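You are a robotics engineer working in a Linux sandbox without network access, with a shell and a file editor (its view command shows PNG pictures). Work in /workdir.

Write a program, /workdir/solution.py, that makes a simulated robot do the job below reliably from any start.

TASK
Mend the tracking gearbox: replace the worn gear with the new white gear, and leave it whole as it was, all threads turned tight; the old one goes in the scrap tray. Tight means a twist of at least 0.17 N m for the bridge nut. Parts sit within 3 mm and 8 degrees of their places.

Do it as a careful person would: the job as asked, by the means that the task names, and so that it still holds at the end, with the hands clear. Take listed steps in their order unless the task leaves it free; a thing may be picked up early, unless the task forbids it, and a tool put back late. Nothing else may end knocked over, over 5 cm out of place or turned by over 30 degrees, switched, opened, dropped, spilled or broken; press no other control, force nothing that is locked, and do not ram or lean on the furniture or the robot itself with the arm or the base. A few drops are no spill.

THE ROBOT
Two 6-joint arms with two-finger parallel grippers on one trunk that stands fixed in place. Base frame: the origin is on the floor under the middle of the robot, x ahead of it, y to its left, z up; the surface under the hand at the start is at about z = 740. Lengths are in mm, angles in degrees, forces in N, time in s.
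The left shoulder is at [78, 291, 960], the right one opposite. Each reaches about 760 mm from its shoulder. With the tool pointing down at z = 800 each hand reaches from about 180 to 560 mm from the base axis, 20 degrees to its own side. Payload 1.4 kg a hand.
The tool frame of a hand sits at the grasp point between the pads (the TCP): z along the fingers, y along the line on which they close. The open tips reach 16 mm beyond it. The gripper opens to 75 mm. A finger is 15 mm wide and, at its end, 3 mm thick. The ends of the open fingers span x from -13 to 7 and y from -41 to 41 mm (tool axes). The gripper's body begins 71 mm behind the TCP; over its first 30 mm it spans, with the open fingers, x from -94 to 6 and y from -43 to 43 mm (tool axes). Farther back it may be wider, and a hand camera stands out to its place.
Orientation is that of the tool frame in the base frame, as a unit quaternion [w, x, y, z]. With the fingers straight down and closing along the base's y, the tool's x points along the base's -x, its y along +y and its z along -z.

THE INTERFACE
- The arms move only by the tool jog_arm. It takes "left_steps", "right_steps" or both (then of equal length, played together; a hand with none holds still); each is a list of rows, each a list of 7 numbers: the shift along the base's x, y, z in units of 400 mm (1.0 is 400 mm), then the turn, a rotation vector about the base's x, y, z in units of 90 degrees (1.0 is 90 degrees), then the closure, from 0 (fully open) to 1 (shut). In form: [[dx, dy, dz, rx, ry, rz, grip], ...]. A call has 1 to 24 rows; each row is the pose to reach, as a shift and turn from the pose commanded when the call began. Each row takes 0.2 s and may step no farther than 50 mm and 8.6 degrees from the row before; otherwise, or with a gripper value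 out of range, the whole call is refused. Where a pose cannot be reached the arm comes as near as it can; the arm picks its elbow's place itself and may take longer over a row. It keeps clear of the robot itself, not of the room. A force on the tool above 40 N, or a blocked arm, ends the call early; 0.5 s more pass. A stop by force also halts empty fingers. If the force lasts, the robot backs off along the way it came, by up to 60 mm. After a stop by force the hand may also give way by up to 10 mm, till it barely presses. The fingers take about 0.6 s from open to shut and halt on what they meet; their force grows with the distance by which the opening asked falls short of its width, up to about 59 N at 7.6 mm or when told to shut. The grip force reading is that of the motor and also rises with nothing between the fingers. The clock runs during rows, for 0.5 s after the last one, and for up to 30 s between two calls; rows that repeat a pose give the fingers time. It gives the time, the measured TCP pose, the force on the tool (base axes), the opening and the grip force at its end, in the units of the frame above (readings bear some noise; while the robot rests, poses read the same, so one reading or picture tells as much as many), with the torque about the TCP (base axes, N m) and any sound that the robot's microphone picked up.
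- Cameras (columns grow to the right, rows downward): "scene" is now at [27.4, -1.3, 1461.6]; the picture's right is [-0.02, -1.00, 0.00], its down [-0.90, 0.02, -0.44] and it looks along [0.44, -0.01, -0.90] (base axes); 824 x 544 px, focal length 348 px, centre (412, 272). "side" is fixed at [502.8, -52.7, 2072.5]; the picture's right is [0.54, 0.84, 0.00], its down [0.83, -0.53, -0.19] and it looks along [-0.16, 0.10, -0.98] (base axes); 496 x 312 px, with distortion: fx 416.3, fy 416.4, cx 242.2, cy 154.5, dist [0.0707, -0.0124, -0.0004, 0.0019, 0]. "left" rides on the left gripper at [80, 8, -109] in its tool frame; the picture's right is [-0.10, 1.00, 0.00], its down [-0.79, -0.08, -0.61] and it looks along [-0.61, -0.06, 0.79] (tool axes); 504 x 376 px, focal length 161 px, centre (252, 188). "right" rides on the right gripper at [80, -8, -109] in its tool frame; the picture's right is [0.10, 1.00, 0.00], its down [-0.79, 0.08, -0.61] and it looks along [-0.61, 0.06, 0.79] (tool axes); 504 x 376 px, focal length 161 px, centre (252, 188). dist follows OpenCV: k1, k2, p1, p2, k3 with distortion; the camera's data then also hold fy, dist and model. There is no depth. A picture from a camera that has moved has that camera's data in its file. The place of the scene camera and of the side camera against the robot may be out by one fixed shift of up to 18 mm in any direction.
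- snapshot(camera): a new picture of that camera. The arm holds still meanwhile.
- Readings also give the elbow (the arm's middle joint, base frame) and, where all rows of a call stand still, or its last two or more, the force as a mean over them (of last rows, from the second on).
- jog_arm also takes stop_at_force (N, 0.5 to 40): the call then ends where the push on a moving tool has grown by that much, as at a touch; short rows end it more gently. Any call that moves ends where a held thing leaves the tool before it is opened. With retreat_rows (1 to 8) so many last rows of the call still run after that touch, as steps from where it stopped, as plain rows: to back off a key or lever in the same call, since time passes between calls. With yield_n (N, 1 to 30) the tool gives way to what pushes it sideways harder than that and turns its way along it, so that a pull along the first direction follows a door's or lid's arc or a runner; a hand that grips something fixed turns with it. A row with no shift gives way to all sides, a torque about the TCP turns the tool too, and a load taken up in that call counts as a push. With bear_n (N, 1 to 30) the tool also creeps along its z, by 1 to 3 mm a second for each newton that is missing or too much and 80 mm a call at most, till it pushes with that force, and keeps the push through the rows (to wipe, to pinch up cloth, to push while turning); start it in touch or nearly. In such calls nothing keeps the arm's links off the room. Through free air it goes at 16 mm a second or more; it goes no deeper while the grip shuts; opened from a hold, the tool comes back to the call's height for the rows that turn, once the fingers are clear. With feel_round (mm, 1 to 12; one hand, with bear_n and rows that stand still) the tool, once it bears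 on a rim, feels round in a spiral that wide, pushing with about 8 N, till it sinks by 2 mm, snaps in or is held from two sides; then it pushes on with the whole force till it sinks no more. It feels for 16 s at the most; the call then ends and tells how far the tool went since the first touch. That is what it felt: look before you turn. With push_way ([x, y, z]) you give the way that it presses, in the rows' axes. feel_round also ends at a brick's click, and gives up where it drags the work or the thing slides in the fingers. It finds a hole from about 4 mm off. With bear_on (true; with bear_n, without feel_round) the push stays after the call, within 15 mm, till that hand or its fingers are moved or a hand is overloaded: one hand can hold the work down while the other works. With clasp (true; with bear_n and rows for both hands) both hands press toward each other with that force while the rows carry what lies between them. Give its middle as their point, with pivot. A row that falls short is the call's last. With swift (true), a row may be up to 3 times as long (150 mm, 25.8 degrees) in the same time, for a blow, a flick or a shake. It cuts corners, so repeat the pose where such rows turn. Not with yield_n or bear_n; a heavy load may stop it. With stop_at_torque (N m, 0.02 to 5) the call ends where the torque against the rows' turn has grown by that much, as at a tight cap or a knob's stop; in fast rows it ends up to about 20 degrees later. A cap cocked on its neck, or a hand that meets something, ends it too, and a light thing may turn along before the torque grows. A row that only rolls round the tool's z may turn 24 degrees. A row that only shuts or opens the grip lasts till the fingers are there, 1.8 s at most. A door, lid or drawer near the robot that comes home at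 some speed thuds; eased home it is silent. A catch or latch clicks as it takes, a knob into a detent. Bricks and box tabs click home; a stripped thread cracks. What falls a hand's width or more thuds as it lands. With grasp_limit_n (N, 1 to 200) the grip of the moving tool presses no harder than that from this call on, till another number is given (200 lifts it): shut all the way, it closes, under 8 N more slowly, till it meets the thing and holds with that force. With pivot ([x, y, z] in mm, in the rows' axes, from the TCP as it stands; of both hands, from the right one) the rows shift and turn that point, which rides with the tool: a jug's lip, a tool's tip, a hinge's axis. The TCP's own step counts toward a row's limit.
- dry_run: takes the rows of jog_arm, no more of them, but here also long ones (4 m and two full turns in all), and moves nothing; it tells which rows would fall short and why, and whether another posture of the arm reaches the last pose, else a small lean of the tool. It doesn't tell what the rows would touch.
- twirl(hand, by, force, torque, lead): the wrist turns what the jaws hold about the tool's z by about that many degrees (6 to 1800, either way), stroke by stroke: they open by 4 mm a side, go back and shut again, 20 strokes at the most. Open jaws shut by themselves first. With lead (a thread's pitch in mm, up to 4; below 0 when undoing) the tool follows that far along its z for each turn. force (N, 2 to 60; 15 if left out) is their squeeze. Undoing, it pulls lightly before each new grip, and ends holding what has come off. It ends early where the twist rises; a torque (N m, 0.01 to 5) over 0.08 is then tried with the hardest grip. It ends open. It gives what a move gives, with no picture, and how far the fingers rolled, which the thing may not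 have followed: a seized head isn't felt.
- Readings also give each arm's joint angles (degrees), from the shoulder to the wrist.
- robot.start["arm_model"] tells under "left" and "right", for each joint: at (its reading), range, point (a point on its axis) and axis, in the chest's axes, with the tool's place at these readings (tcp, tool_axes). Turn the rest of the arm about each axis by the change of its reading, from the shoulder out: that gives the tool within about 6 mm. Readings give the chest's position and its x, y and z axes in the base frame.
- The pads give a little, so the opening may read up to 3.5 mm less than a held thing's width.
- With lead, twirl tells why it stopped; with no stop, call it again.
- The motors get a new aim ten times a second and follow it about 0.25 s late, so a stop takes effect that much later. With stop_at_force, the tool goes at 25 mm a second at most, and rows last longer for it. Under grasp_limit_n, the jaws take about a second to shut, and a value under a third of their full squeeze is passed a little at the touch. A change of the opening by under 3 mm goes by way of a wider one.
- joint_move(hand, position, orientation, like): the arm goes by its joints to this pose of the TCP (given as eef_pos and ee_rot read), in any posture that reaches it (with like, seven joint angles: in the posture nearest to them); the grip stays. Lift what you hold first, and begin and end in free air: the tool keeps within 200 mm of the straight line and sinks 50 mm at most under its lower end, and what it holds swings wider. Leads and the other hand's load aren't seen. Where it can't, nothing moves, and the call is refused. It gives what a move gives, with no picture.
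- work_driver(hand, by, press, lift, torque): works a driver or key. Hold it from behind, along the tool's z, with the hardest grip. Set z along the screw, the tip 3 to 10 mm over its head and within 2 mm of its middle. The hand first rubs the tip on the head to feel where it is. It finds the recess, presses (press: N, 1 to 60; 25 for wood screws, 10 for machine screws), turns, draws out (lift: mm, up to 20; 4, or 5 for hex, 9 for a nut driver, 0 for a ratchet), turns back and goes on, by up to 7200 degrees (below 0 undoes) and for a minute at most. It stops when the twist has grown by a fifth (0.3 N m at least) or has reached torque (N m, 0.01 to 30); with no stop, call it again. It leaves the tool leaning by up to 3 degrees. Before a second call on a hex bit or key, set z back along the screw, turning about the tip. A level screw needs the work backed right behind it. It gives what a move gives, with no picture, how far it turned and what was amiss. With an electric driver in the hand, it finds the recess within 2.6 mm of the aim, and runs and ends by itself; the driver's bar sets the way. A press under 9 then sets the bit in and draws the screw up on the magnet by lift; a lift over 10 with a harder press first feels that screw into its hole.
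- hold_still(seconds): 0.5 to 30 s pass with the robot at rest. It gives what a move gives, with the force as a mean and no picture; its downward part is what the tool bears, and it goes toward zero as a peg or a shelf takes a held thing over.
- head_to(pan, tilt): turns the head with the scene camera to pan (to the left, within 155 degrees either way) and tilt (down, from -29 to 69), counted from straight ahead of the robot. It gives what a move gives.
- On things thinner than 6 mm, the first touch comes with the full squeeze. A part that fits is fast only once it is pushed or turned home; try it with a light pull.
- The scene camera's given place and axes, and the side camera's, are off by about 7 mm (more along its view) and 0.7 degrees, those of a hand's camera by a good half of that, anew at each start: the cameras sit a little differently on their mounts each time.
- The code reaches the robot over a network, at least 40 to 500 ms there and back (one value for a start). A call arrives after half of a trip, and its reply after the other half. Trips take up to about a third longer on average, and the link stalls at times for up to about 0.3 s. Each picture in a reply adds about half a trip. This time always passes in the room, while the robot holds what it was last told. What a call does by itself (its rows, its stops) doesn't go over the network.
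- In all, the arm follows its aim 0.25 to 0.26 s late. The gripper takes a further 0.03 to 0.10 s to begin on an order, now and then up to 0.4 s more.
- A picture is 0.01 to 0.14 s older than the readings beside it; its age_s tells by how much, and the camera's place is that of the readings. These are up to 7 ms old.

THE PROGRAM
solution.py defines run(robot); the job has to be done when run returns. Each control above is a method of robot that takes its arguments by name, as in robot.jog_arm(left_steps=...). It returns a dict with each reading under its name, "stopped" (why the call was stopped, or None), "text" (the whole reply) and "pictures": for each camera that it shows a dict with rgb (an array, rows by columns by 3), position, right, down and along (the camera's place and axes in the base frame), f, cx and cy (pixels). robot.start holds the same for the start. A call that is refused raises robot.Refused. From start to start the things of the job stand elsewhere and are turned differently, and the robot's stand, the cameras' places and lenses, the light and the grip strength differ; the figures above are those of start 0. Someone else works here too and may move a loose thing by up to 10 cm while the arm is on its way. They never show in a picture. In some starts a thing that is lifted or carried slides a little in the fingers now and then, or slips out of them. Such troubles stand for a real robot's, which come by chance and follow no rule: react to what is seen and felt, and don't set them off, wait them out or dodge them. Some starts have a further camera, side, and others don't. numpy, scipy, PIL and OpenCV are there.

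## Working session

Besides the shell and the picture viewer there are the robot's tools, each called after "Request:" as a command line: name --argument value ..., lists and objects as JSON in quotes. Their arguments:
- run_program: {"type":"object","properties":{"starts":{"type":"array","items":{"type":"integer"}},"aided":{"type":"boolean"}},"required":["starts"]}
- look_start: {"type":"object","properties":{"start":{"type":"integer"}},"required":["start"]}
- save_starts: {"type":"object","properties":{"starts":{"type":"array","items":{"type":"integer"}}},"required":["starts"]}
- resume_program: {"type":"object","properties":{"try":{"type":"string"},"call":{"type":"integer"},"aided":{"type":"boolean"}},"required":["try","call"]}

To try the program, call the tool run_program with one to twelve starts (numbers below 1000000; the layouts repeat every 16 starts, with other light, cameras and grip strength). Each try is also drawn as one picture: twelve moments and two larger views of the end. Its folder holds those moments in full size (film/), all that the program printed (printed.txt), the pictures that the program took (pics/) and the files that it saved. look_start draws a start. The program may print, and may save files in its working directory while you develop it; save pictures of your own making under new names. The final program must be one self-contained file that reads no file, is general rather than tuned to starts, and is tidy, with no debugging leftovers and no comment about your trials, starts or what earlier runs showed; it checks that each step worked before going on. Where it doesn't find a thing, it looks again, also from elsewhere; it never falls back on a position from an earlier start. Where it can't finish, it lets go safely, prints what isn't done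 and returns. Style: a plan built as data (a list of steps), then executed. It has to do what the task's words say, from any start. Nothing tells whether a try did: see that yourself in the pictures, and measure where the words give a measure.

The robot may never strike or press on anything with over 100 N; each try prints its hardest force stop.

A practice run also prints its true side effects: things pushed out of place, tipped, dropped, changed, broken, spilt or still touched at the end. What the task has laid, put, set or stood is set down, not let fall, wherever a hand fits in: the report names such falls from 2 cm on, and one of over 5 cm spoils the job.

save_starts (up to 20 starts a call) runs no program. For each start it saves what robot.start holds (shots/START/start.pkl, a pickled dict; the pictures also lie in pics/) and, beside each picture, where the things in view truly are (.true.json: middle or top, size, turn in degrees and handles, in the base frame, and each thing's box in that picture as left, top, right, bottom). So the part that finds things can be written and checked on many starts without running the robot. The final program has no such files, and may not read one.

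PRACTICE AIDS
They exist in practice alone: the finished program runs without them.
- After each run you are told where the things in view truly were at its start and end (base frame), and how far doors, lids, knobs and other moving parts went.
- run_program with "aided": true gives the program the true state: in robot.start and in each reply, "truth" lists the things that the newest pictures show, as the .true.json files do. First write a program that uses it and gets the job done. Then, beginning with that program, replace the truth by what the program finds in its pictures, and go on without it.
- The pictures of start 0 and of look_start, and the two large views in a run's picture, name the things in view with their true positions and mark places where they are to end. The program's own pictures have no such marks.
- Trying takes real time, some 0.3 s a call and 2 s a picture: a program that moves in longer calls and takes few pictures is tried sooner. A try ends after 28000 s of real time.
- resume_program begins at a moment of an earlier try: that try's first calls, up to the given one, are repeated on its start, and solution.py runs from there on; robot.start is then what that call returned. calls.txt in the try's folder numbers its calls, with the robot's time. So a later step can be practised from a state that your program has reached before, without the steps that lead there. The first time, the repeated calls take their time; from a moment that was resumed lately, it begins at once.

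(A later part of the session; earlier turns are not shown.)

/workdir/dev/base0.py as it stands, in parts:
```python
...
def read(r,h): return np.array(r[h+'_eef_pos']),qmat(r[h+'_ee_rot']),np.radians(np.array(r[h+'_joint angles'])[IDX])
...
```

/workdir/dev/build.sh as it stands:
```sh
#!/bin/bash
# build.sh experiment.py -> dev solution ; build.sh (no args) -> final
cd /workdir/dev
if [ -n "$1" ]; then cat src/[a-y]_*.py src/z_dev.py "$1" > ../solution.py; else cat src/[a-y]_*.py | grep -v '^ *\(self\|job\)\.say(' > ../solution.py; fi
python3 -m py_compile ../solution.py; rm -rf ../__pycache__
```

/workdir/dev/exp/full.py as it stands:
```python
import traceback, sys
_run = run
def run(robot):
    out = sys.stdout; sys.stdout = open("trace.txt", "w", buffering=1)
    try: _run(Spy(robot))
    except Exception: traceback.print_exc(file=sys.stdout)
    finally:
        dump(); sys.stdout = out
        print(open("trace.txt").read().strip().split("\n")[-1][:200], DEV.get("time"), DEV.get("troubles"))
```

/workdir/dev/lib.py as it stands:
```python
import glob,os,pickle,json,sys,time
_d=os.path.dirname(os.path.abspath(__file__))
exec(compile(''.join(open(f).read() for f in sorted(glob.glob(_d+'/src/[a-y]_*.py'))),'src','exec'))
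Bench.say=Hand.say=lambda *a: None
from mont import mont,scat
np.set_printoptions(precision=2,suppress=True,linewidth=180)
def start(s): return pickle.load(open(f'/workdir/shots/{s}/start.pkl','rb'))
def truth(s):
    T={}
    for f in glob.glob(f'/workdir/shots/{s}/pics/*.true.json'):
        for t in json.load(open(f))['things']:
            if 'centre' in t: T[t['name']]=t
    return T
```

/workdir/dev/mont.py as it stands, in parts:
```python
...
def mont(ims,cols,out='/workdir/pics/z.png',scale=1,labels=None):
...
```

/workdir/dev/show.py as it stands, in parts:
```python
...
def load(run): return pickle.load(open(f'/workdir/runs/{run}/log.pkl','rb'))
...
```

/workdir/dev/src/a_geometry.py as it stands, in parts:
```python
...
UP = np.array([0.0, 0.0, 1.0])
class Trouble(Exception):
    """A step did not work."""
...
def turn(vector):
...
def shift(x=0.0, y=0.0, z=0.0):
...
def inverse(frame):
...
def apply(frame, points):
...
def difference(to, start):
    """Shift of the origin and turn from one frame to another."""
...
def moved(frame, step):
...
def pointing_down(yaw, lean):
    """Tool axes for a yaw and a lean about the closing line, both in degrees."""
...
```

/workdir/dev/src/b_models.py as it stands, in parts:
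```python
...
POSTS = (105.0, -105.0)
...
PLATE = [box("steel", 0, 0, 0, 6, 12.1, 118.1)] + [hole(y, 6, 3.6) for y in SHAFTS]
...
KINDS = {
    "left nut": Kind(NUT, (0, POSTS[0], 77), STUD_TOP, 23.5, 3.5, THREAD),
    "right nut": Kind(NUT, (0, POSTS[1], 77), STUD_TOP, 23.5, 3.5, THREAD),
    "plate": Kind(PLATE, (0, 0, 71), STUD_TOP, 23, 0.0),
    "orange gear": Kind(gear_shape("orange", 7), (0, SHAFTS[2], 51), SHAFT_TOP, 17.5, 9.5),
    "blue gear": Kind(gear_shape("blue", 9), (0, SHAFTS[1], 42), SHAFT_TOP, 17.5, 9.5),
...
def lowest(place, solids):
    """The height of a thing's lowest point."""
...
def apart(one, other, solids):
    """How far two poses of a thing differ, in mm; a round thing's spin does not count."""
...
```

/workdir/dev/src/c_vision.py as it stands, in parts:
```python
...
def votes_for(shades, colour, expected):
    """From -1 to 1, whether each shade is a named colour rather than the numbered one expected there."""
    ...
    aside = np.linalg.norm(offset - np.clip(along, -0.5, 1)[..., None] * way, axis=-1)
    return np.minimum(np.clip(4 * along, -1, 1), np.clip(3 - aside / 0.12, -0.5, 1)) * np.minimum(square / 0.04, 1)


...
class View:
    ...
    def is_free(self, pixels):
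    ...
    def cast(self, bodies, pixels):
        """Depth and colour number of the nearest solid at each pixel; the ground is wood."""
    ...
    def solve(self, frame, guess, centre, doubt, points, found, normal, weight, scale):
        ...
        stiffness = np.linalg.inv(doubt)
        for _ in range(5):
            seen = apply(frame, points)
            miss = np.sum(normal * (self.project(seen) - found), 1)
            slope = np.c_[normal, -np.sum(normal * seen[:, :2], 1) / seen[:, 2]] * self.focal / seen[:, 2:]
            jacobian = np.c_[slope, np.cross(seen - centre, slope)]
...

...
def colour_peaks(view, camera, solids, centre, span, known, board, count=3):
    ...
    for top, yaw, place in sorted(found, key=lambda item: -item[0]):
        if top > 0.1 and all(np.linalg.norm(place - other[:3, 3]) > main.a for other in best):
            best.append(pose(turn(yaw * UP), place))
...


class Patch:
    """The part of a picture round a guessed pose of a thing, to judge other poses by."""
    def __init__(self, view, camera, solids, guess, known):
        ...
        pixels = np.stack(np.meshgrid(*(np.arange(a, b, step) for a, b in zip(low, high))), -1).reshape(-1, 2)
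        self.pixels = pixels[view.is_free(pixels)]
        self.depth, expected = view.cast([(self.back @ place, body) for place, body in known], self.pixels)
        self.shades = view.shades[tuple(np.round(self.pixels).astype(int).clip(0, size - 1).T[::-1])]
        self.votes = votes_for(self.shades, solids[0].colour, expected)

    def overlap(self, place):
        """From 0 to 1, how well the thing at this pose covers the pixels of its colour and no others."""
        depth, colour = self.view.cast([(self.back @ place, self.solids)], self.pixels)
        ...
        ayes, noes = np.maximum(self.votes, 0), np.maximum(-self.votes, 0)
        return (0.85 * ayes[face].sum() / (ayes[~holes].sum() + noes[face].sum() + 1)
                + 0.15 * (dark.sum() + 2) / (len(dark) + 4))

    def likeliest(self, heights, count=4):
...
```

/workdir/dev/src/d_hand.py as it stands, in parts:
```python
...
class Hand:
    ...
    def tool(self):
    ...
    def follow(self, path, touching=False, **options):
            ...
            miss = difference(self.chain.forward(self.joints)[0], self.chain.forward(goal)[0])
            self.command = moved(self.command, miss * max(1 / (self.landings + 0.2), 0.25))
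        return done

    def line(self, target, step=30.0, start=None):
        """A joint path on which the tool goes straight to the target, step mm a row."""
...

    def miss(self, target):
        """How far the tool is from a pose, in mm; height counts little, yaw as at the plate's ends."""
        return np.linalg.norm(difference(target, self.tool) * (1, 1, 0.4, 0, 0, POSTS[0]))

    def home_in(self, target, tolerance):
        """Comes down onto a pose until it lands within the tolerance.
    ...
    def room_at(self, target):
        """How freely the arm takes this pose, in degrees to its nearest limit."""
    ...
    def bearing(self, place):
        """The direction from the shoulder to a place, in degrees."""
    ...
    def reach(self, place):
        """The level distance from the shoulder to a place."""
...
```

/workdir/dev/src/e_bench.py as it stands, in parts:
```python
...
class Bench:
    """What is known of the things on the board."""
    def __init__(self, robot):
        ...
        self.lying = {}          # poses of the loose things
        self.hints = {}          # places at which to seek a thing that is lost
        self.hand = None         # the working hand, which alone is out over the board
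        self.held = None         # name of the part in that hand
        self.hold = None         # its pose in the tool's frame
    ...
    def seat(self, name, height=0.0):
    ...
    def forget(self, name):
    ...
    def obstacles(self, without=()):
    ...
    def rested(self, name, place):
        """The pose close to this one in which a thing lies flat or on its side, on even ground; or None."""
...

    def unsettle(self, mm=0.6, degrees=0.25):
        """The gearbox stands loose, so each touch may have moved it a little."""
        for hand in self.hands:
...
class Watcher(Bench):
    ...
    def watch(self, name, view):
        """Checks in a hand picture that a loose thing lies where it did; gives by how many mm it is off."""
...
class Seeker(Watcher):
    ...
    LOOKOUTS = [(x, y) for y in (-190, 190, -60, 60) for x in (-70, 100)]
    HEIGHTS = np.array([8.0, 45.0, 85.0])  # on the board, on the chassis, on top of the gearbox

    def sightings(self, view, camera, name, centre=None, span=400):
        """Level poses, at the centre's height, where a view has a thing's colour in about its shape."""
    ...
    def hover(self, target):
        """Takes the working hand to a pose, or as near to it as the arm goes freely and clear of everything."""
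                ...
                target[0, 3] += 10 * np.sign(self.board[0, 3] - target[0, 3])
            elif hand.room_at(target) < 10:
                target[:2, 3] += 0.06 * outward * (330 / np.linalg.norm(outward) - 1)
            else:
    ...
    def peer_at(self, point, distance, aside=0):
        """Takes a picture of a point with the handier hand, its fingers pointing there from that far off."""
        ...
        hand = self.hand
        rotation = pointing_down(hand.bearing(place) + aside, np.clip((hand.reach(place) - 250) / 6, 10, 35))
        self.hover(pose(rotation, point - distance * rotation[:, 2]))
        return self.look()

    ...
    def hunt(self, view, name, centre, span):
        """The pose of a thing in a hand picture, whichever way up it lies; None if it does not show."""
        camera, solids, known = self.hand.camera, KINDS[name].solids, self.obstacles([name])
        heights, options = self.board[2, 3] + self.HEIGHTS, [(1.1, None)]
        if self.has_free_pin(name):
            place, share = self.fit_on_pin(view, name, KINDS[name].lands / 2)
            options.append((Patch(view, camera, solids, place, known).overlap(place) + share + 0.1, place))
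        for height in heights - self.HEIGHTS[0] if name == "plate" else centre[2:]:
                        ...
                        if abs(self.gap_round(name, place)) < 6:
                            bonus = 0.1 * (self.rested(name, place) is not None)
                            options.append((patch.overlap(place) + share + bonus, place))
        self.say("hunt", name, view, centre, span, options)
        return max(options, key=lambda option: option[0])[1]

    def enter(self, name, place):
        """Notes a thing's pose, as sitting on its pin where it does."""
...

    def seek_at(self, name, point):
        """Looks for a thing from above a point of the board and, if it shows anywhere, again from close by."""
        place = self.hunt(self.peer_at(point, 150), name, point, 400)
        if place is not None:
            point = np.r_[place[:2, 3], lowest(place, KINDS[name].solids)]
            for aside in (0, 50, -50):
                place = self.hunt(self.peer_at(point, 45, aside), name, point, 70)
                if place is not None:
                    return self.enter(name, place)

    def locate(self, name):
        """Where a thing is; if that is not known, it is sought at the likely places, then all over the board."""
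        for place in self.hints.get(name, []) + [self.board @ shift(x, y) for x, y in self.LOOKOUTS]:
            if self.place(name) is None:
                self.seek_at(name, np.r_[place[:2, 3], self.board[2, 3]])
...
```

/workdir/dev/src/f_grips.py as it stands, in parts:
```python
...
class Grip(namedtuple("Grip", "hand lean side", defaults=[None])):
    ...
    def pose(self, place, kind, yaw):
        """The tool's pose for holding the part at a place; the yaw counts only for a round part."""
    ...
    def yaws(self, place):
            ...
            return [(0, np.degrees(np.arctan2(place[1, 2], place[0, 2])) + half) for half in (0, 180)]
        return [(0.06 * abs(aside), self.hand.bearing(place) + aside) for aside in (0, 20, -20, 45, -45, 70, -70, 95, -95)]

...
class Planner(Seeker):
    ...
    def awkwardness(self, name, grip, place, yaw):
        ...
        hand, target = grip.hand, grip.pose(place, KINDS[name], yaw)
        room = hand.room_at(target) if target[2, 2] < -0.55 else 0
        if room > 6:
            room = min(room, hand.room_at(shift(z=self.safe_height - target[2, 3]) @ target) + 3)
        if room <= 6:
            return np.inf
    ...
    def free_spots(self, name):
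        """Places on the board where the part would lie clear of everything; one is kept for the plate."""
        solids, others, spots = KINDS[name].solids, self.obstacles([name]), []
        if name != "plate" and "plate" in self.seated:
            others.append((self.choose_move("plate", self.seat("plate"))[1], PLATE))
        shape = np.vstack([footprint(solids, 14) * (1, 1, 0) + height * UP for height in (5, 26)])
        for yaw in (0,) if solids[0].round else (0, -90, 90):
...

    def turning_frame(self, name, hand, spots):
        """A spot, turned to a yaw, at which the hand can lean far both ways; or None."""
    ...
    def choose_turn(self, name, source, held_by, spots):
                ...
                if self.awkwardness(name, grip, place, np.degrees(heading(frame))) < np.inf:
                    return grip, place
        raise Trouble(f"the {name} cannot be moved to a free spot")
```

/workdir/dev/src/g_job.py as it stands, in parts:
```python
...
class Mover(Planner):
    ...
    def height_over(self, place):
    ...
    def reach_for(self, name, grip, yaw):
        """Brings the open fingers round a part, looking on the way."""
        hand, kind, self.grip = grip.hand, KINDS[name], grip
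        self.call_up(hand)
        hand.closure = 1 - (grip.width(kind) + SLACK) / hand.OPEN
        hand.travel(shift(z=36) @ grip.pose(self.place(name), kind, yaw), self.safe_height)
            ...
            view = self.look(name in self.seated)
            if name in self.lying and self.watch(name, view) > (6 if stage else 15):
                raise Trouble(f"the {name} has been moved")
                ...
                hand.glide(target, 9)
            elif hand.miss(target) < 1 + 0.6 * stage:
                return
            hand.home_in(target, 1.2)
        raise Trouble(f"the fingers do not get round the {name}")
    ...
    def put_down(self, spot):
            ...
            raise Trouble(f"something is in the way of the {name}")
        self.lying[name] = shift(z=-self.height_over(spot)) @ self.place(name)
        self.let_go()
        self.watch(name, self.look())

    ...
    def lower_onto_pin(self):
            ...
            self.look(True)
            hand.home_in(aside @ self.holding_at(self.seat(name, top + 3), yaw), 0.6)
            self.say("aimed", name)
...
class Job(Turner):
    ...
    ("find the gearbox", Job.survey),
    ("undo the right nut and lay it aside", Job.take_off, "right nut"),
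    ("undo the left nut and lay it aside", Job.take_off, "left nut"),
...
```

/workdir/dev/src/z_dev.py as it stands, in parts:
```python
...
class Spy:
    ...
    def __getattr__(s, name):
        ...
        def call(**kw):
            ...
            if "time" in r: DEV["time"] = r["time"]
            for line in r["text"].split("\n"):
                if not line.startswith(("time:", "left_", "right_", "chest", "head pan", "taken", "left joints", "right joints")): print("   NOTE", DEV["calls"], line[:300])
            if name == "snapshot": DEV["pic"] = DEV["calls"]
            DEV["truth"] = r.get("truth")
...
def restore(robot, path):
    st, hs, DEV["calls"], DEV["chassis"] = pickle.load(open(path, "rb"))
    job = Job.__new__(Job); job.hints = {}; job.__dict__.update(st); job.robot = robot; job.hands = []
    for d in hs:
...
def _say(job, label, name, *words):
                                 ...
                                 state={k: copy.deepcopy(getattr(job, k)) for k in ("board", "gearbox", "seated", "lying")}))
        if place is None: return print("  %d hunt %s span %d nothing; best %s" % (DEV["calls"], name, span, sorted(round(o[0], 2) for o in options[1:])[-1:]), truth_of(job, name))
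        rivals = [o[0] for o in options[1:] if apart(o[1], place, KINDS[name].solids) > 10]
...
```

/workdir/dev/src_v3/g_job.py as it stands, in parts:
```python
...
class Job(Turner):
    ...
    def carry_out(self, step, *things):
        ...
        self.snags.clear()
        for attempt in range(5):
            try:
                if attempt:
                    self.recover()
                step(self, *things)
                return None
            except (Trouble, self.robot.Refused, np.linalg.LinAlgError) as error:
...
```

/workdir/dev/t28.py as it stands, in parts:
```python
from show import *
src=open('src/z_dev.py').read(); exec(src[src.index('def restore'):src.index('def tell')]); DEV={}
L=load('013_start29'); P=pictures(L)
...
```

View /workdir/pics/z.png

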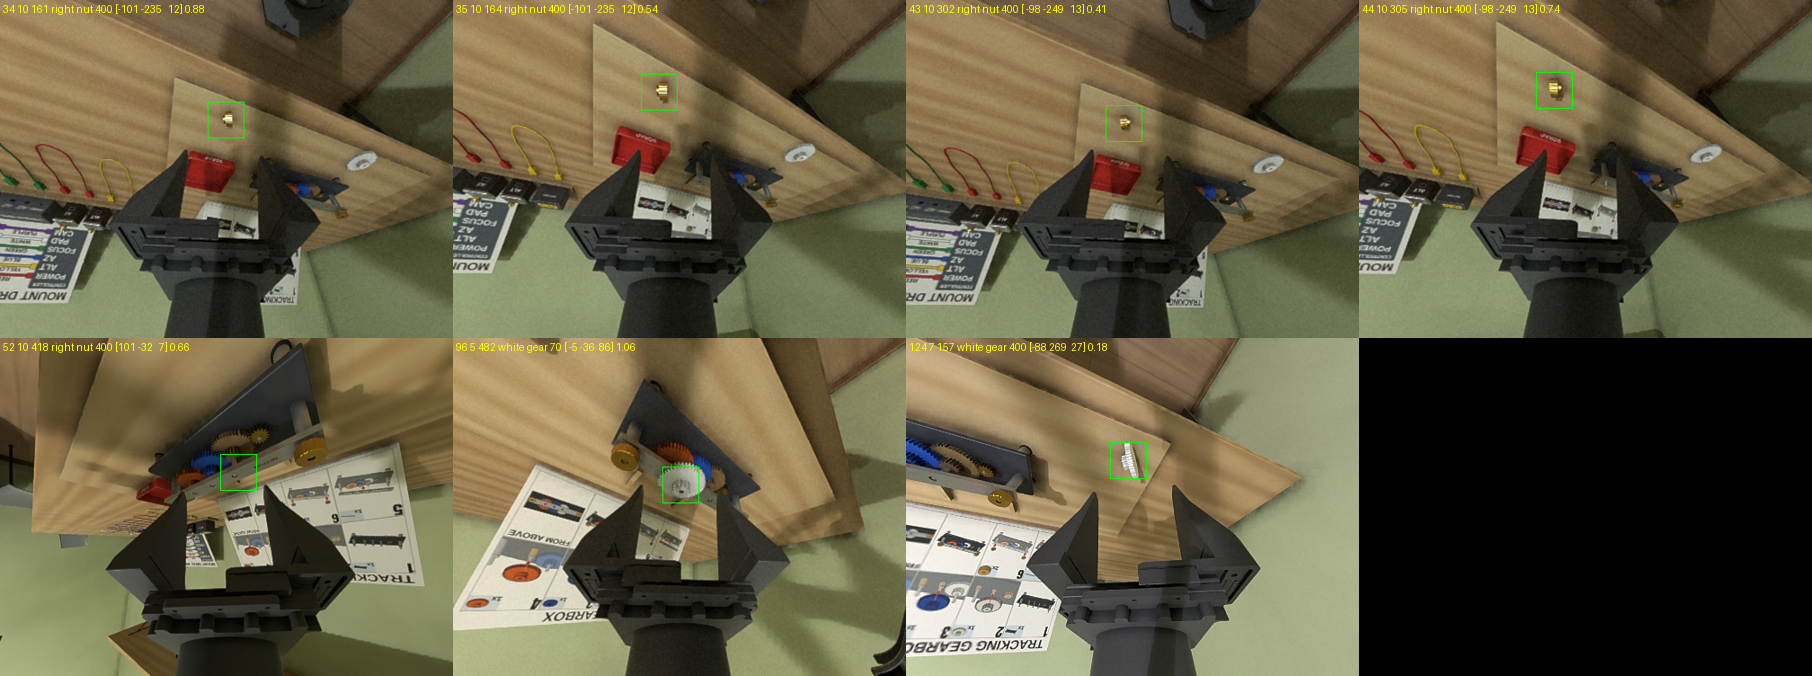

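```bash
cd /workdir/dev; cp -r src src_v4; python3 - <<'EOF'
import re
def sub(f,a,b,n=1):
    s=open('src/'+f).read(); assert s.count(a)>=1,(f,a); assert n!=1 or s.count(a)==1,(f,a,s.count(a)); open('src/'+f,'w').write(s.replace(a,b))
# vision
sub('c_vision.py','''    return np.minimum(np.clip(4 * along, -1, 1), np.clip(3 - aside / 0.12, -0.5, 1)) * np.minimum(square / 0.04, 1)
''','''    votes = np.minimum(np.clip(4 * along, -1, 1), np.clip(3 - aside / 0.12, -0.5, 1)) * np.minimum(square / 0.04, 1)
    glint = (colour == "brass") * (shades[..., 1] < -0.1) * np.clip((shades[..., 2] - 2.03) / 0.1, 0, 1)
    return votes + glint * np.maximum(0.5 - votes, 0)
''')
sub('c_vision.py','if top > 0.1 and all','if top > -0.15 and all')
sub('c_vision.py','''        self.pixels = pixels[view.is_free(pixels)]
        self.depth, expected = view.cast([(self.back @ place, body) for place, body in known], self.pixels)
        self.shades = view.shades[tuple(np.round(self.pixels).astype(int).clip(0, size - 1).T[::-1])]
        self.votes = votes_for(self.shades, solids[0].colour, expected)
''','''        self.pixels, free = pixels, view.is_free(pixels)
        self.depth, expected = view.cast([(self.back @ place, body) for place, body in known], pixels)
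        self.depth[~free] = 0
        self.shades = view.shades[tuple(np.round(pixels).astype(int).clip(0, size - 1).T[::-1])]
        self.votes = votes_for(self.shades, solids[0].colour, expected) * free
''')
sub('c_vision.py','''"""From 0 to 1, how well the thing at this pose covers the pixels of its colour and no others."""''',
 '''"""From 0 to 1, how well the thing at this pose shows and covers the pixels of its colour, and no others."""''')
sub('c_vision.py','''        return (0.85 * ayes[face].sum() / (ayes[~holes].sum() + noes[face].sum() + 1)
                + 0.15 * (dark.sum() + 2) / (len(dark) + 4))
''','''        shown = np.sum(depth < self.depth) / np.isfinite(depth).sum()
        return min(shown / 0.7, 1) * (0.85 * ayes[face].sum() / (ayes[~holes].sum() + noes[face].sum() + 1)
                                      + 0.15 * (dark.sum() + 2) / (len(dark) + 4))
''')
# hand
sub('d_hand.py','''            self.command = moved(self.command, miss * max(1 / (self.landings + 0.2), 0.25))
''','''            miss[2] = min(miss[2], 5)  # more may be something under the hand
            self.command = moved(self.command, miss * max(1 / (self.landings + 0.2), 0.25))
''')
sub('d_hand.py','''    def miss(self, target):
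        """How far the tool is from a pose, in mm; height counts little, yaw as at the plate's ends."""
        return np.linalg.norm(difference(target, self.tool) * (1, 1, 0.4, 0, 0, POSTS[0]))

    def home_in(self, target, tolerance):''','''    def miss(self, target, lever):
        """How far the tool is from a pose, in mm; height counts little, yaw as at the end of a lever."""
        return np.linalg.norm(difference(target, self.tool) * (1, 1, 0.4, 0, 0, lever))

    def home_in(self, target, lever, tolerance):''')
sub('d_hand.py','''        for _ in range(5):
            if self.miss(target) < tolerance:
                return
''','''        for attempt in range(5):
            if self.miss(target, lever) < tolerance:
                return
            if attempt > 1 and self.tool[2, 3] > target[2, 3] + 6:
                raise Trouble(f"something is in the way of the {self.side} hand")
''')
# bench
sub('e_bench.py','''        self.hints = {}          # places at which to seek a thing that is lost
''','''        self.hints = {}          # places at which to seek a thing that is lost
        self.kept = {}           # spots kept free for parts that are still to be laid down
''')
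sub('e_bench.py','''            elif hand.room_at(target) < 10:
''','''            elif self.room_for(hand, target) < 10:
''')
sub('e_bench.py','''    def unsettle(self, mm=0.6, degrees=0.25):
        """The gearbox stands''','''    def room_for(self, hand, target):
        """How freely an arm takes a pose and the one at the safe height over it, in degrees to its nearest limit."""
        room = hand.room_at(target)
        return min(room, hand.room_at(shift(z=max(self.safe_height - target[2, 3], 0)) @ target) + 3) if room > 0 else room

    def unsettle(self, mm=0.6, degrees=0.25):
        """The gearbox stands''')
sub('e_bench.py','''        rotation = pointing_down(hand.bearing(place) + aside, np.clip((hand.reach(place) - 250) / 6, 10, 35))
        self.hover(pose(rotation, point - distance * rotation[:, 2]))
''','''        targets = [pose(pointing_down(hand.bearing(place), lean) @ turn(-np.radians(aside) * UP), point) @ shift(z=-distance)
                   for lean in range(10, 35, 4)]
        self.hover(next((target for target in targets if self.room_for(hand, target) > 10), targets[-1]))
''')
sub('e_bench.py','''        """The pose of a thing in a hand picture, whichever way up it lies; None if it does not show."""''',
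'''        """The likeliest pose of a thing in a hand picture, whichever way up it lies, after its score from 0 to 2."""''')
sub('e_bench.py','[(1.1, None)]','[(0.0, None)]')
sub('e_bench.py','.overlap(place) + share + 0.1, place))','.overlap(place) + share, place))')
sub('e_bench.py','''                            bonus = 0.1 * (self.rested(name, place) is not None)
                            options.append((patch.overlap(place) + share + bonus, place))
''','''                            askew = self.rested(name, place) is None
                            options.append((patch.overlap(place) + share - 0.15 * askew, place))
''')
sub('e_bench.py','return max(options, key=lambda option: option[0])[1]\n\n    def enter','return max(options, key=lambda option: option[0])\n\n    def enter')
s=open('src/e_bench.py').read(); a=s.index('    def seek_at'); b=s.index('    def locate')
s=s[:a]+'''    def seek_at(self, name, point):
        """Looks for a thing from above a point of the board, then from close by until it is clear or two looks agree."""
        solids, leads = KINDS[name].solids, []
        for close, aside in ((False, 0), (True, 0), (True, 70), (True, -70)):
            score, place = self.hunt(self.peer_at(point, 45 if close else 150, aside), name, point, 70 if close else 400)
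            if score > 1:
                if close and (score > 1.55 or score > 1.15 and any(apart(place, lead, solids) < 6 for lead in leads)):
                    return self.enter(name, place)
                leads.append(place)
                point = np.r_[place[:2, 3], lowest(place, solids)]
            elif close and not leads:
                return

'''+s[b:]
open('src/e_bench.py','w').write(s)
# grips
sub('f_grips.py','''        room = hand.room_at(target) if target[2, 2] < -0.55 else 0
        if room > 6:
            room = min(room, hand.room_at(shift(z=self.safe_height - target[2, 3]) @ target) + 3)
''','''        room = self.room_for(hand, target) if target[2, 2] < -0.55 else 0
''')
sub('f_grips.py','''for aside in (0, 20, -20, 45, -45, 70, -70, 95, -95)]''','''for aside in sorted(range(-96, 97, 16), key=abs)]''')
sub('f_grips.py','''        """Places on the board where the part would lie clear of everything; one is kept for the plate."""
        solids, others, spots = KINDS[name].solids, self.obstacles([name]), []
        if name != "plate" and "plate" in self.seated:
            others.append((self.choose_move("plate", self.seat("plate"))[1], PLATE))
''','''        """Places on the board where the part would lie clear of everything and of the spots kept for others."""
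        solids, others, spots = KINDS[name].solids, self.obstacles([name]), []
        others += [(spot, KINDS[other].solids) for other, spot in self.kept.items() if other != name]
''')
sub('f_grips.py','''    def turning_frame(''','''    def keep_spot(self, name):
        """Keeps a spot free for a part of the gearbox."""
        self.kept[name] = self.choose_move(name, self.seat(name))[1]

    def turning_frame(''')
sub('f_grips.py','''                    return grip, place
        raise''','''                    return grip, place
        if not held_by:
            self.forget(name)
        raise''')
# job
sub('g_job.py','''        hand, kind, self.grip = grip.hand, KINDS[name], grip
''','''        hand, kind, self.grip = grip.hand, KINDS[name], grip
        lever = kind.solids[0].b
''')
sub('g_job.py','self.watch(name, view) > (6 if stage else 15)','self.watch(name, view) > 15')
sub('g_job.py','hand.miss(target) < 1 + 0.6 * stage','hand.miss(target, lever) < 1 + 0.6 * stage')
sub('g_job.py','hand.home_in(target, 1.2)','hand.home_in(target, lever, 1.2)')
sub('g_job.py','top + 3), yaw), 0.6)','top + 3), yaw), kind.solids[0].b, 0.6)')
sub('g_job.py','''        self.lying[name] = shift(z=-self.height_over(spot)) @ self.place(name)
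''','''        self.lying[name] = shift(z=-self.height_over(spot)) @ self.place(name)
        self.kept.pop(name, None)
''')
sub('g_job.py','''    ("undo the right nut''','''    ("choose where to lay the plate", Job.keep_spot, "plate"),
    ("undo the right nut''')
sub('z_dev.py','job.hints = {};','job.hints = {}; job.kept = {};')
EOF
cat > t32.py <<'EOF'
from t29 import *
from multiprocessing import Pool
C=pickle.load(open('/tmp/hunts.pkl','rb'))
def one(k):
    h=C[k]; job,v=bench(h); s,p=job.hunt(v,h['name'],h['centre'],h['span'])
    if p is None: return k,s,999,0,False
    return (k,s,*judge(h,p),job.rested(h['name'],p) is not None)
if __name__=='__main__':
    ks=[k for k,h in enumerate(C) if h['run']!='015_start8' or k%4==0]
    with Pool(2) as pool: R=pool.map(one,ks,4)
    for kind in ('nut','gear','plate'):
      for span in (400,70):
        good,bad=[],[]
        for k,s,d,a,r in R:
            if kind in C[k]['name'] and C[k]['span']==span: (good if d<12 and (a<20 or span==400) else bad).append('%.2f%s(%d)'%(s,'' if r else '*',k))
        print(kind,span,'GOOD',len(good),' '.join(sorted(good)[:10])); print('     BAD',len(bad),' '.join(sorted(bad)[::-1][:10]))
EOF
export OMP_NUM_THREADS=1; time timeout 570 python3 -u t32.py
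```

```text
nut 400 GOOD 18 1.26(112) 1.35(64) 1.36(53) 1.36*(116) 1.42(44) 1.43(50) 1.44(39) 1.45(75) 1.46(104) 1.49(106)
     BAD 25 1.09(0) 1.00*(204) 0.88*(47) 0.86*(152) 0.85*(4) 0.69*(164) 0.65*(34) 0.56(45) 0.51*(52) 0.50*(35)
nut 70 GOOD 16 1.03(111) 1.47*(117) 1.54(107) 1.59(103) 1.61(76) 1.62(49) 1.63(105) 1.63(65) 1.64(115) 1.65(38)
     BAD 11 1.39(54) 1.02*(192) 0.89*(5) 0.82*(180) 0.73(3) 0.69(1) 0.67(2) 0.41*(208) 0.41(156) 0.40(184)
gear 400 GOOD 37 1.58(12) 1.59(133) 1.61(22) 1.61(230) 1.62(18) 1.68(26) 1.71(118) 1.72(224) 1.72(91) 1.74(16)
     BAD 7 1.30*(95) 1.29*(129) 1.22(236) 1.16(141) 1.08*(125) 0.81*(11) 0.00*(124)
gear 70 GOOD 37 1.33(27) 1.46(225) 1.48(8) 1.49(227) 1.51(10) 1.51(119) 1.54(134) 1.57(80) 1.58(123) 1.63(88)
     BAD 10 1.43*(128) 1.32(84) 1.19(142) 1.08*(131) 1.08(127) 1.02(237) 0.95(132) 0.95(130) 0.91*(96) 0.32*(126)
plate 400 GOOD 6 0.95*(55) 1.09(58) 1.24*(56) 1.38(60) 1.52(66) 1.68*(62)
     BAD 2 1.30*(68) 1.05*(72)
plate 70 GOOD 4 1.10(61) 1.29*(57) 1.35(67) 1.55*(63)
     BAD 6 1.20*(59) 1.12*(74) 0.88(73) 0.32*(71) 0.21(70) 0.06*(69)
real	2m41.634s
user	5m3.605s
sys	0m11.037s
```

```bash
cd /workdir/dev; cat > t33.py <<'EOF'
from t30 import *
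ims=[]
for k in map(int,sys.argv[1:]):
    h=C[k]; job,v=bench(h); name=h['name']; S=KINDS[name].solids
    T=[(np.array(t['centre'])-h['chassis'],t['yaw'],t['tilt']) for t in h['truth'] if 'centre' in t and t['name']==TRUE_NAMES.get(name,name)]
    print(k,name,T,'centre',apply(inverse(job.gearbox),h['centre']))
    print('  sightings',[apply(inverse(job.gearbox),g[:3,3]) for g in job.sightings(v,h['camera'],name,h['centre'],h['span'])])
    opts=[]; Bench.say=lambda s,l,name,*w: opts.extend(w[-1]) if l=='hunt' else None
    s,p=job.hunt(v,name,h['centre'],h['span'])
    for s1,p1 in sorted(opts[1:],key=lambda o:-o[0])[:4]:
        print('   %.2f'%s1,apply(inverse(job.gearbox)@p1,(0,0,HALF.get(name,9))),p1[:3,2],'overlap %.2f'%Patch(v,h['camera'],S,p1,job.obstacles([name])).overlap(p1))
    im=draw(h,p,2) if p is not None else Image.fromarray(np.asarray(h['picture']['rgb'],np.uint8)).resize((1008,752))
    ims.append(im.crop((100,0,908,500)))
mont(ims,2,labels=sys.argv[1:])
EOF
timeout 300 python3 -u t33.py 124 111 34 59 55 61
```

```text
124 white gear [(array([-88., 269.,  27.]), 37.0, 90)] centre [-93.02 274.8    0.  ]
  sightings [array([208.  , -96.78,   0.  ]), array([-73.06, 280.96,   0.  ]), array([ 75.35, 230.16,   0.  ])]
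111 right nut [(array([  0., 105.,  84.]), -90.0, 0), (array([-115.,   61.,   13.]), 25.0, 90)] centre [-119.26  116.48   -0.04]
  sightings [array([-115.58,   66.45,   -0.04]), array([-75.01, 156.19,  -0.04]), array([-52.94, 166.05,  -0.04])]
   1.03 [-113.17   62.22   12.32] [-0.25  0.97  0.  ] overlap 0.30
   0.98 [-107.69   62.11   12.98] [-0.55 -0.29 -0.78] overlap 0.35
   0.97 [-113.32   62.48   12.22] [-0.07  1.    0.  ] overlap 0.29
   0.96 [-112.45   66.16   12.28] [-0.36 -0.93  0.  ] overlap 0.34
34 right nut [(array([  0., 104.,  84.]), -90.0, 0), (array([-101., -235.,   12.]), 25.0, 90)] centre [-103.1  -240.12    0.  ]
  sightings [array([ 26.77, 101.17,   0.  ]), array([ -44.5 , -130.44,    0.  ]), array([  -1.38, -292.68,    0.  ])]
   0.65 [-8.42 45.62 41.27] [0.47 0.03 0.88] overlap 0.08
   0.58 [-11.3   44.72  42.26] [ 1.   -0.03  0.05] overlap 0.08
   0.58 [-11.71  46.    39.54] [1.   0.03 0.03] overlap 0.08
   0.00 [  -0.  -105.    87.4] [-0. -0.  1.] overlap 0.00
59 plate [(array([-76.,  -3.,   3.]), -87.0, 0)] centre [-71.62  -4.9   -1.27]
  sightings [array([-71.6 ,  -0.9 ,  -1.27]), array([-67.83, -38.92,  -1.27]), array([-75.37,  37.13,  -1.27])]
   1.20 [-22.34 -15.36  78.56] [ 0.02 -0.04  1.  ] overlap 0.58
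   1.16 [-72.74  -3.58   2.42] [ 0. -0.  1.] overlap 0.52
   1.08 [-69.03  -3.54   2.89] [0. 0. 1.] overlap 0.51
   0.94 [-70.4  -30.86   2.34] [0. 0. 1.] overlap 0.37
55 plate [(array([ 1.,  1., 74.]), -90.0, 0)] centre [ 1.91 -0.37  0.  ]
  sightings [array([149.73, -31.26,   0.  ]), array([ 155.24, -113.29,    0.  ]), array([147.91,  -1.25,   0.  ])]
   0.95 [-0.    0.17 74.34] [-0. -0.  1.] overlap 0.24
   0.91 [148.49  -2.99   3.83] [-0.01  0.    1.  ] overlap 0.19
   0.87 [ 152.54 -105.57    3.02] [-0. -0.  1.] overlap 0.20
   0.86 [ 0.42  0.3  74.6 ] [-0.07 -0.03  1.  ] overlap 0.23
61 plate [(array([-76.,  -3.,   3.]), -87.0, 0)] centre [-73.63  -3.61  -1.09]
  sightings [array([-71.57,   6.38,  -1.09]), array([-67.8 , -31.64,  -1.09]), array([-75.36,  42.4 ,  -1.09])]
   1.10 [-75.27  -3.5    2.58] [ 0. -0.  1.] overlap 0.54
   1.00 [-68.28  -3.11   2.89] [ 0. -0.  1.] overlap 0.51
   0.93 [-73.4  -30.99   2.3 ] [ 0. -0.  1.] overlap 0.39
   0.89 [-43.43 -16.98  78.68] [ 0.04 -0.15  0.99] overlap 0.04
```

View /workdir/pics/z.png

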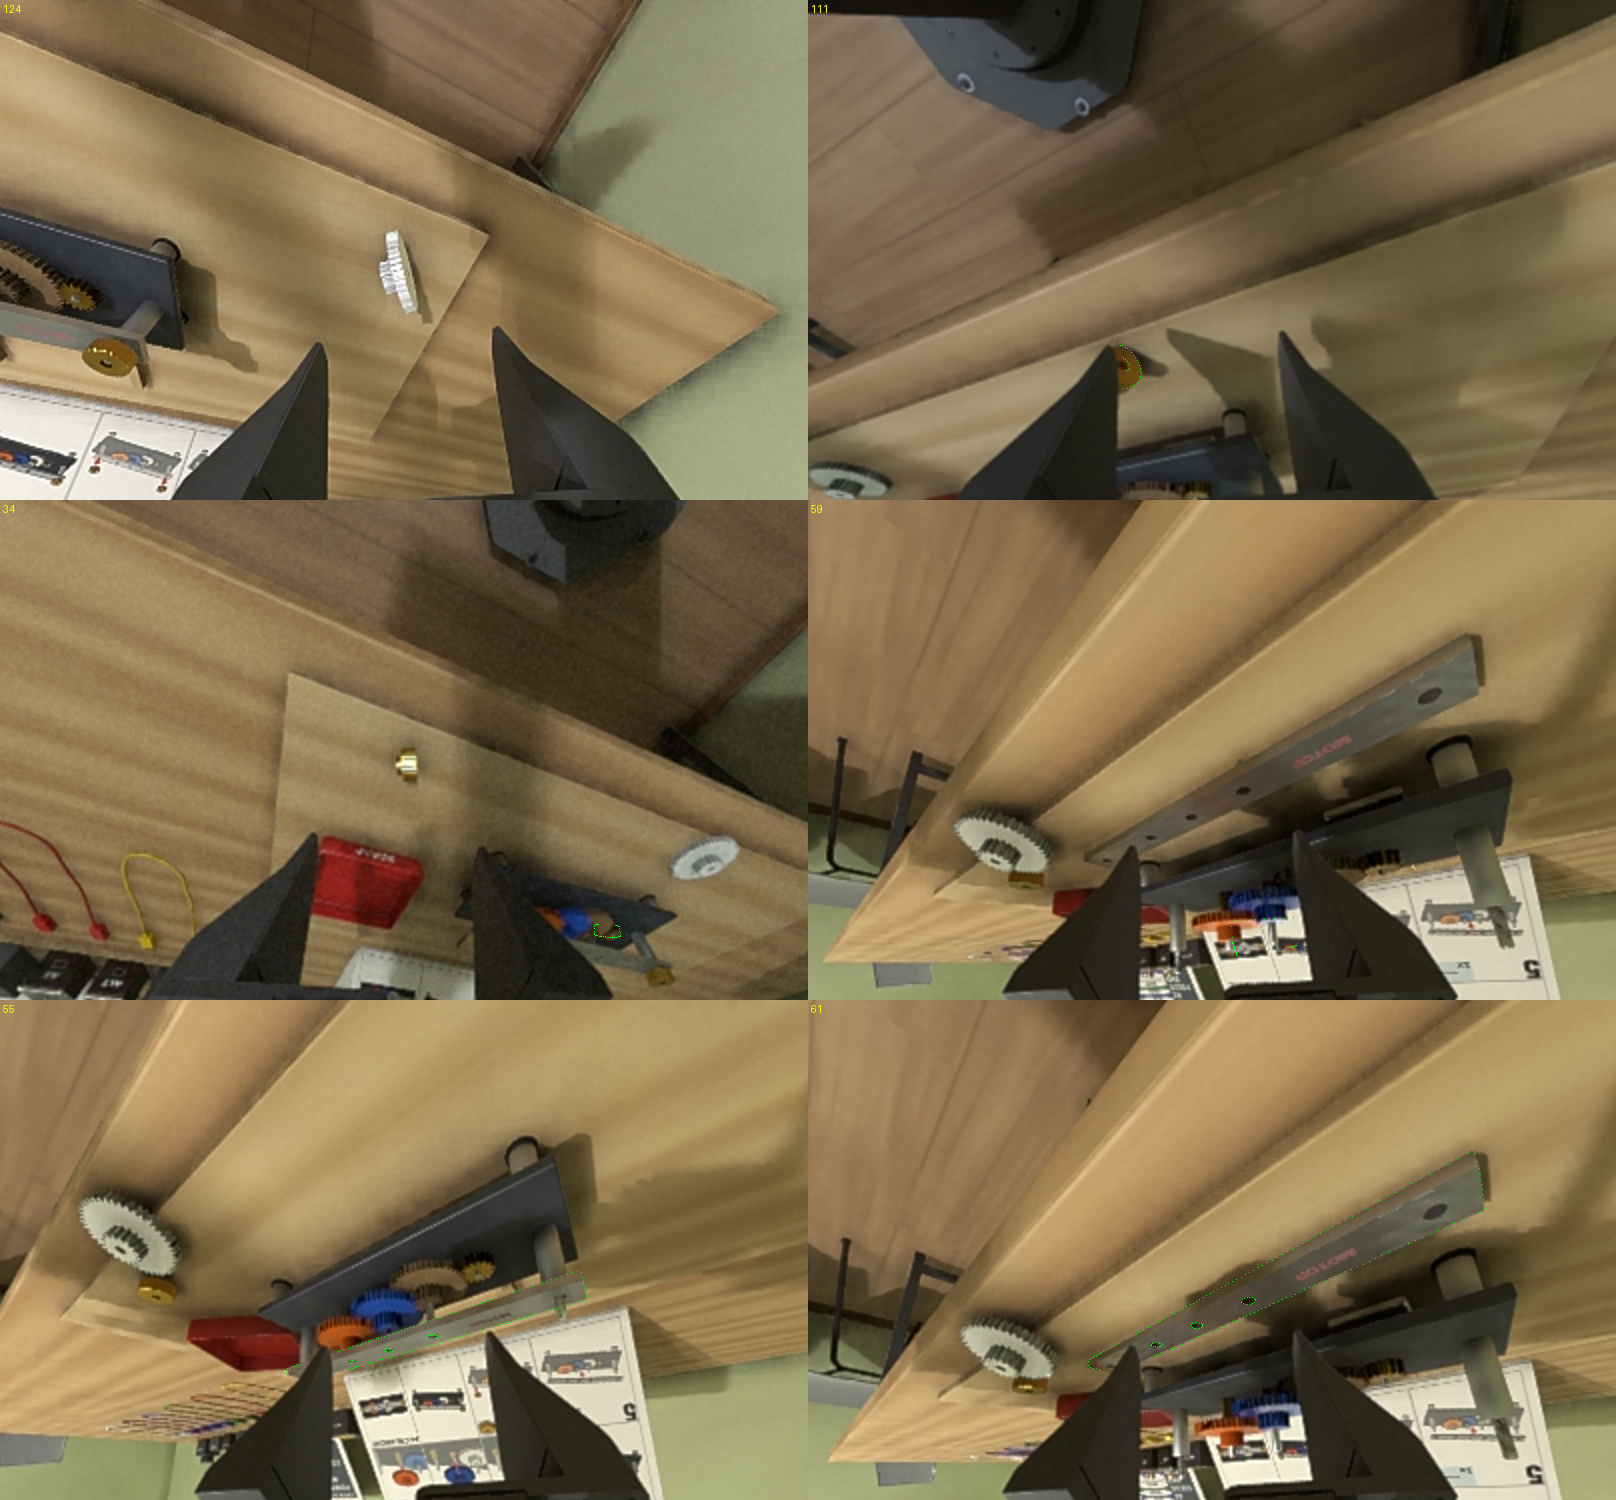

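```bash
cd /workdir/dev; python3 - <<'EOF'
def sub(f,a,b,n=1):
    s=open('src/'+f).read(); assert s.count(a)>=1,(f,a); assert n!=1 or s.count(a)==1,(f,a,s.count(a)); open('src/'+f,'w').write(s.replace(a,b))
sub('e_bench.py','np.array([8.0, 45.0, 85.0])  # on the board, on the chassis, on top of the gearbox','np.array([8.0, 27.0, 45.0, 85.0])  # flat on the board, on edge, on the chassis, on top of the gearbox')
sub('e_bench.py','''                if close and (score > 1.55 or score > 1.15 and any(apart(place, lead, solids) < 6 for lead in leads)):
                    return self.enter(name, place)
                leads.append(place)
''','''                agreeing = [earlier for earlier, lead in leads if apart(place, lead, solids) < 6]
                if close and (score > 1.55 or score + sum(agreeing) > 2.2):
                    return self.enter(name, place)
                leads.append((score, place))
''')
sub('z_dev.py','''        if place is None: return print("  %d hunt''','''        if place is None or score < 1: return print("  %d hunt''')
sub('z_dev.py','''            for line in r["text"].split("\\n"):
                if not line.startswith(("time:",''','''            for line in r["text"].split("\\n"):
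                if not line.startswith(("stops so far", "time:",''')
EOF
timeout 100 python3 -u t33.py 124 | head -5; cat t12.py | head -40
```

```text
124 white gear [(array([-88., 269.,  27.]), 37.0, 90)] centre [-93.02 274.8    0.  ]
  sightings [array([208.  , -96.78,   0.  ]), array([-73.06, 280.96,   0.  ]), array([ 75.35, 230.16,   0.  ])]
   1.35 [-94.57 277.71  28.13] [-0.59  0.81 -0.  ] overlap 0.55
   1.35 [-94.5  277.75  28.11] [-0.59  0.81 -0.  ] overlap 0.55
   1.29 [-89.15 265.88  28.31] [ 0.7  -0.72 -0.  ] overlap 0.61
from lib import *
class R:
    n=0
    def dry_run(s,**k): R.n+=1; return {"text":"ok"}
Bench.say=lambda *a:None
def bench(s,cls=None):
    r=R(); r.start=start(s); T=truth(s); b=(cls or Job)(r)
    c=T['gearbox chassis']['centre']; b.board=b.gearbox=shift(c[0],c[1],749)
    w=T['white gear']; b.lying['white gear']=shift(w['centre'][0],w['centre'][1],749)
    if w['tilt']>5: b.lying['white gear']=pose(turn([0,-np.radians(w['tilt']),0]),(w['centre'][0]+3,w['centre'][1],748))
    t=T['scrap tray']; b.lying['tray']=pose(turn(UP*np.radians(t['yaw'])),(t['centre'][0],t['centre'][1],749))
    return b
def g2s(g): return None if g is None else '%s lean %d side %s'%(g.hand.side,g.lean,g.side)
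def gs(l): return [(round(c),g2s(g)) for c,g in l]
if __name__=='__main__':
  for s in map(int,sys.argv[1:]):
    t0=time.time(); b=bench(s); print('== start',s,b.gearbox[:2,3],'white',b.lying['white gear'][:2,3]-b.gearbox[:2,3],'tray',b.lying['tray'][:2,3]-b.gearbox[:2,3])
    for n in ('right nut','left nut','plate','orange gear','blue gear'):
        g=None
        if 'nut' in n: g,lo,_,hi=b.choose_swing(n); print('   swing',g2s(g),round(hi-lo),end=''); del b.seated[n]
        g,spot=b.choose_move(n,b.seat(n),g); b.hand=g.hand
        print('  ',n,g2s(g),'spot',spot[:2,3]-b.gearbox[:2,3],round(np.degrees(heading(spot))),'%.1fs'%(time.time()-t0))
        b.seated.pop(n,0); b.lying[n]=spot
    print('   worn',gs(b.choose_grips('worn gear',[b.seat('worn gear'),b.lying['tray']@shift(z=4)])))
    del b.seated['worn gear']
    if tilt(b.lying['white gear'])>.1:
        g,spot=b.choose_move('white gear',b.lying['white gear'],goal=b.seat('white gear')); print('   relay',g2s(g),spot[:2,3]-b.gearbox[:2,3]); b.lying['white gear']=spot
    for n in ('white gear','blue gear','orange gear','plate','left nut','right nut'):
        print('   back',n,gs(b.choose_grips(n,[b.lying[n],b.seat(n)])),'%.1fs'%(time.time()-t0)); del b.lying[n]; b.seated[n]=0Traceback (most recent call last):
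  File "/workdir/dev/t33.py", line 11, in <module>
    print('   %.2f'%s1,apply(inverse(job.gearbox)@p1,(0,0,HALF.get(name,9))),p1[:3,2],'overlap %.2f'%Patch(v,h['camera'],S,p1,job.obstacles([name])).overlap(p1))
    ~~~~~^^^^^^^^^^^^^^^^^^^^^^^^^^^^^^^^^^^^^^^^^^^^^^^^^^^^^^^^^^^^^^^^^^^^^^^^^^^^^^^^^^^^^^^^^^^^^^^^^^^^^^^^^^^^^^^^^^^^^^^^^^^^^^^^^^^^^^^^^^^^^^^^^^^^^^^^
BrokenPipeError: [Errno 32] Broken pipe
```

```bash
cd /workdir/dev; sed -i "s/^    for n in ('right nut','left nut','plate','orange gear','blue gear'):/    b.keep_spot('plate')\n&/; s/b.seated.pop(n,0); b.lying\[n\]=spot/b.seated.pop(n,0); b.lying[n]=spot; b.kept.pop(n,0)/" t12.py; export OMP_NUM_THREADS=1; (timeout 500 python3 -u t12.py 0 1 2 3 4 5 6 7 > /tmp/a.txt 2>&1 &  timeout 500 python3 -u t12.py 8 9 10 11 12 13 14 15 > /tmp/b.txt 2>&1; wait); cat /tmp/a.txt /tmp/b.txt | grep -E '==|Trouble|Error|\[\]|back right nut|plate [lr]|worn' | cut -c1-120
```

```text
== start 0 [375. 110.] white [ -84. -232.] tray [  55. -230.]
   plate left lean 10 side -90 spot [-81.   0.] 0 7.0s
   worn [(26, 'left lean 26 side None')]
   back right nut [(20, 'left lean 10 side None')] 16.4s
== start 1 [425. -40.] white [-101. -186.] tray [  55. -230.]
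   plate right lean 10 side 90 spot [-81. -20.] 0 9.7s
   worn [(18, 'right lean 10 side None')]
   back right nut [(19, 'right lean 10 side None')] 20.6s
== start 2 [475.  10.] white [ -50. -218.] tray [  55. -230.]
   plate left lean 18 side -90 spot [-93.  60.] 0 7.8s
   worn [(33, 'right lean 26 side None')]
   back right nut [(24, 'right lean 10 side None')] 23.9s
== start 3 [525. 110.] white [-132.   23.] tray [ -47. -285.]
   plate left lean 26 side -90 spot [-81. 160.] 0 6.5s
   worn [(40, 'left lean 42 side None')]
   back right nut [(39, 'right lean 26 side None')] 30.2s
== start 4 [475. 110.] white [-121.   57.] tray [  55. -230.]
   plate left lean 10 side -90 spot [ -81. -100.] 0 6.1s
   worn [(40, 'left lean 42 side None')]
   back right nut [(26, 'left lean 18 side None')] 18.5s
== start 5 [375. -40.] white [95.  2.] tray [ -67. -255.]
   plate left lean 10 side -90 spot [-81.  40.] 0 9.7s
   worn [(13, 'right lean 10 side None')]
   back right nut [(19, 'right lean 10 side None')] 20.2s
== start 6 [425. 110.] white [ -79. -250.] tray [  36. -194.]
   plate left lean 10 side -90 spot [-81.   0.] 0 7.7s
   worn [(27, 'left lean 26 side None')]
   back right nut [(21, 'left lean 10 side None')] 19.2s
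== start 7 [425. 160.] white [-125. -219.] tray [  55. -230.]
   plate left lean 10 side -90 spot [-81.   0.] 0 6.8s
   worn [(27, 'left lean 26 side None')]
   back right nut [(22, 'left lean 10 side None')] 18.3s
== start 8 [375. 160.] white [-128. -152.] tray [  55. -230.]
   plate left lean 10 side -90 spot [-81.   0.] 0 6.5s
   worn [(21, 'left lean 18 side None')]
   back right nut [(19, 'left lean 10 side None')] 15.7s
== start 9 [425.  60.] white [-119. -103.] tray [  55. -230.]
   plate left lean 10 side -90 spot [-81.  60.] 0 7.9s
   worn [(31, 'right lean 18 side None')]
   back right nut [(23, 'right lean 10 side None')] 20.1s
== start 10 [475.  10.] white [-106.   93.] tray [  55. -230.]
   plate left lean 18 side -90 spot [  3. 180.] 90 7.6s
   worn [(30, 'right lean 26 side None')]
   back right nut [(21, 'right lean 10 side None')] 19.3s
== start 11 [525.  60.] white [-130. -131.] tray [  20. -213.]
   plate left lean 26 side -90 spot [-105.   60.] 0 6.0s
   worn [(45, 'right lean 42 side None')]
   back right nut [(35, 'right lean 26 side None')] 22.7s
== start 12 [375.  10.] white [-130.  -45.] tray [ -55. -263.]
   plate left lean 10 side -90 spot [-81. 100.] 0 7.8s
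   worn [(17, 'right lean 10 side None')]
   back right nut [(23, 'right lean 10 side None')] 23.2s
== start 13 [425.  60.] white [-133.  -94.] tray [   9. -238.]
   plate left lean 10 side -90 spot [-81.  60.] 0 8.3s
   worn [(30, 'right lean 18 side None')]
   back right nut [(23, 'right lean 10 side None')] 27.6s
== start 14 [425. 110.] white [-92. 142.] tray [ -26. -236.]
   plate left lean 10 side -90 spot [-93. -40.] 0 8.2s
   worn [(27, 'left lean 26 side None')]
   back right nut [(20, 'left lean 10 side None')] 19.9s
== start 15 [425.  10.] white [-105.  -30.] tray [ -27. -224.]
   plate left lean 10 side -90 spot [-81. 140.] 0 5.9s
   worn [(22, 'right lean 18 side None')]
   back right nut [(19, 'right lean 10 side None')] 16.5s
```

```bash
cd /workdir/dev; ./build.sh exp/full.py
```

```text
(no output)
```

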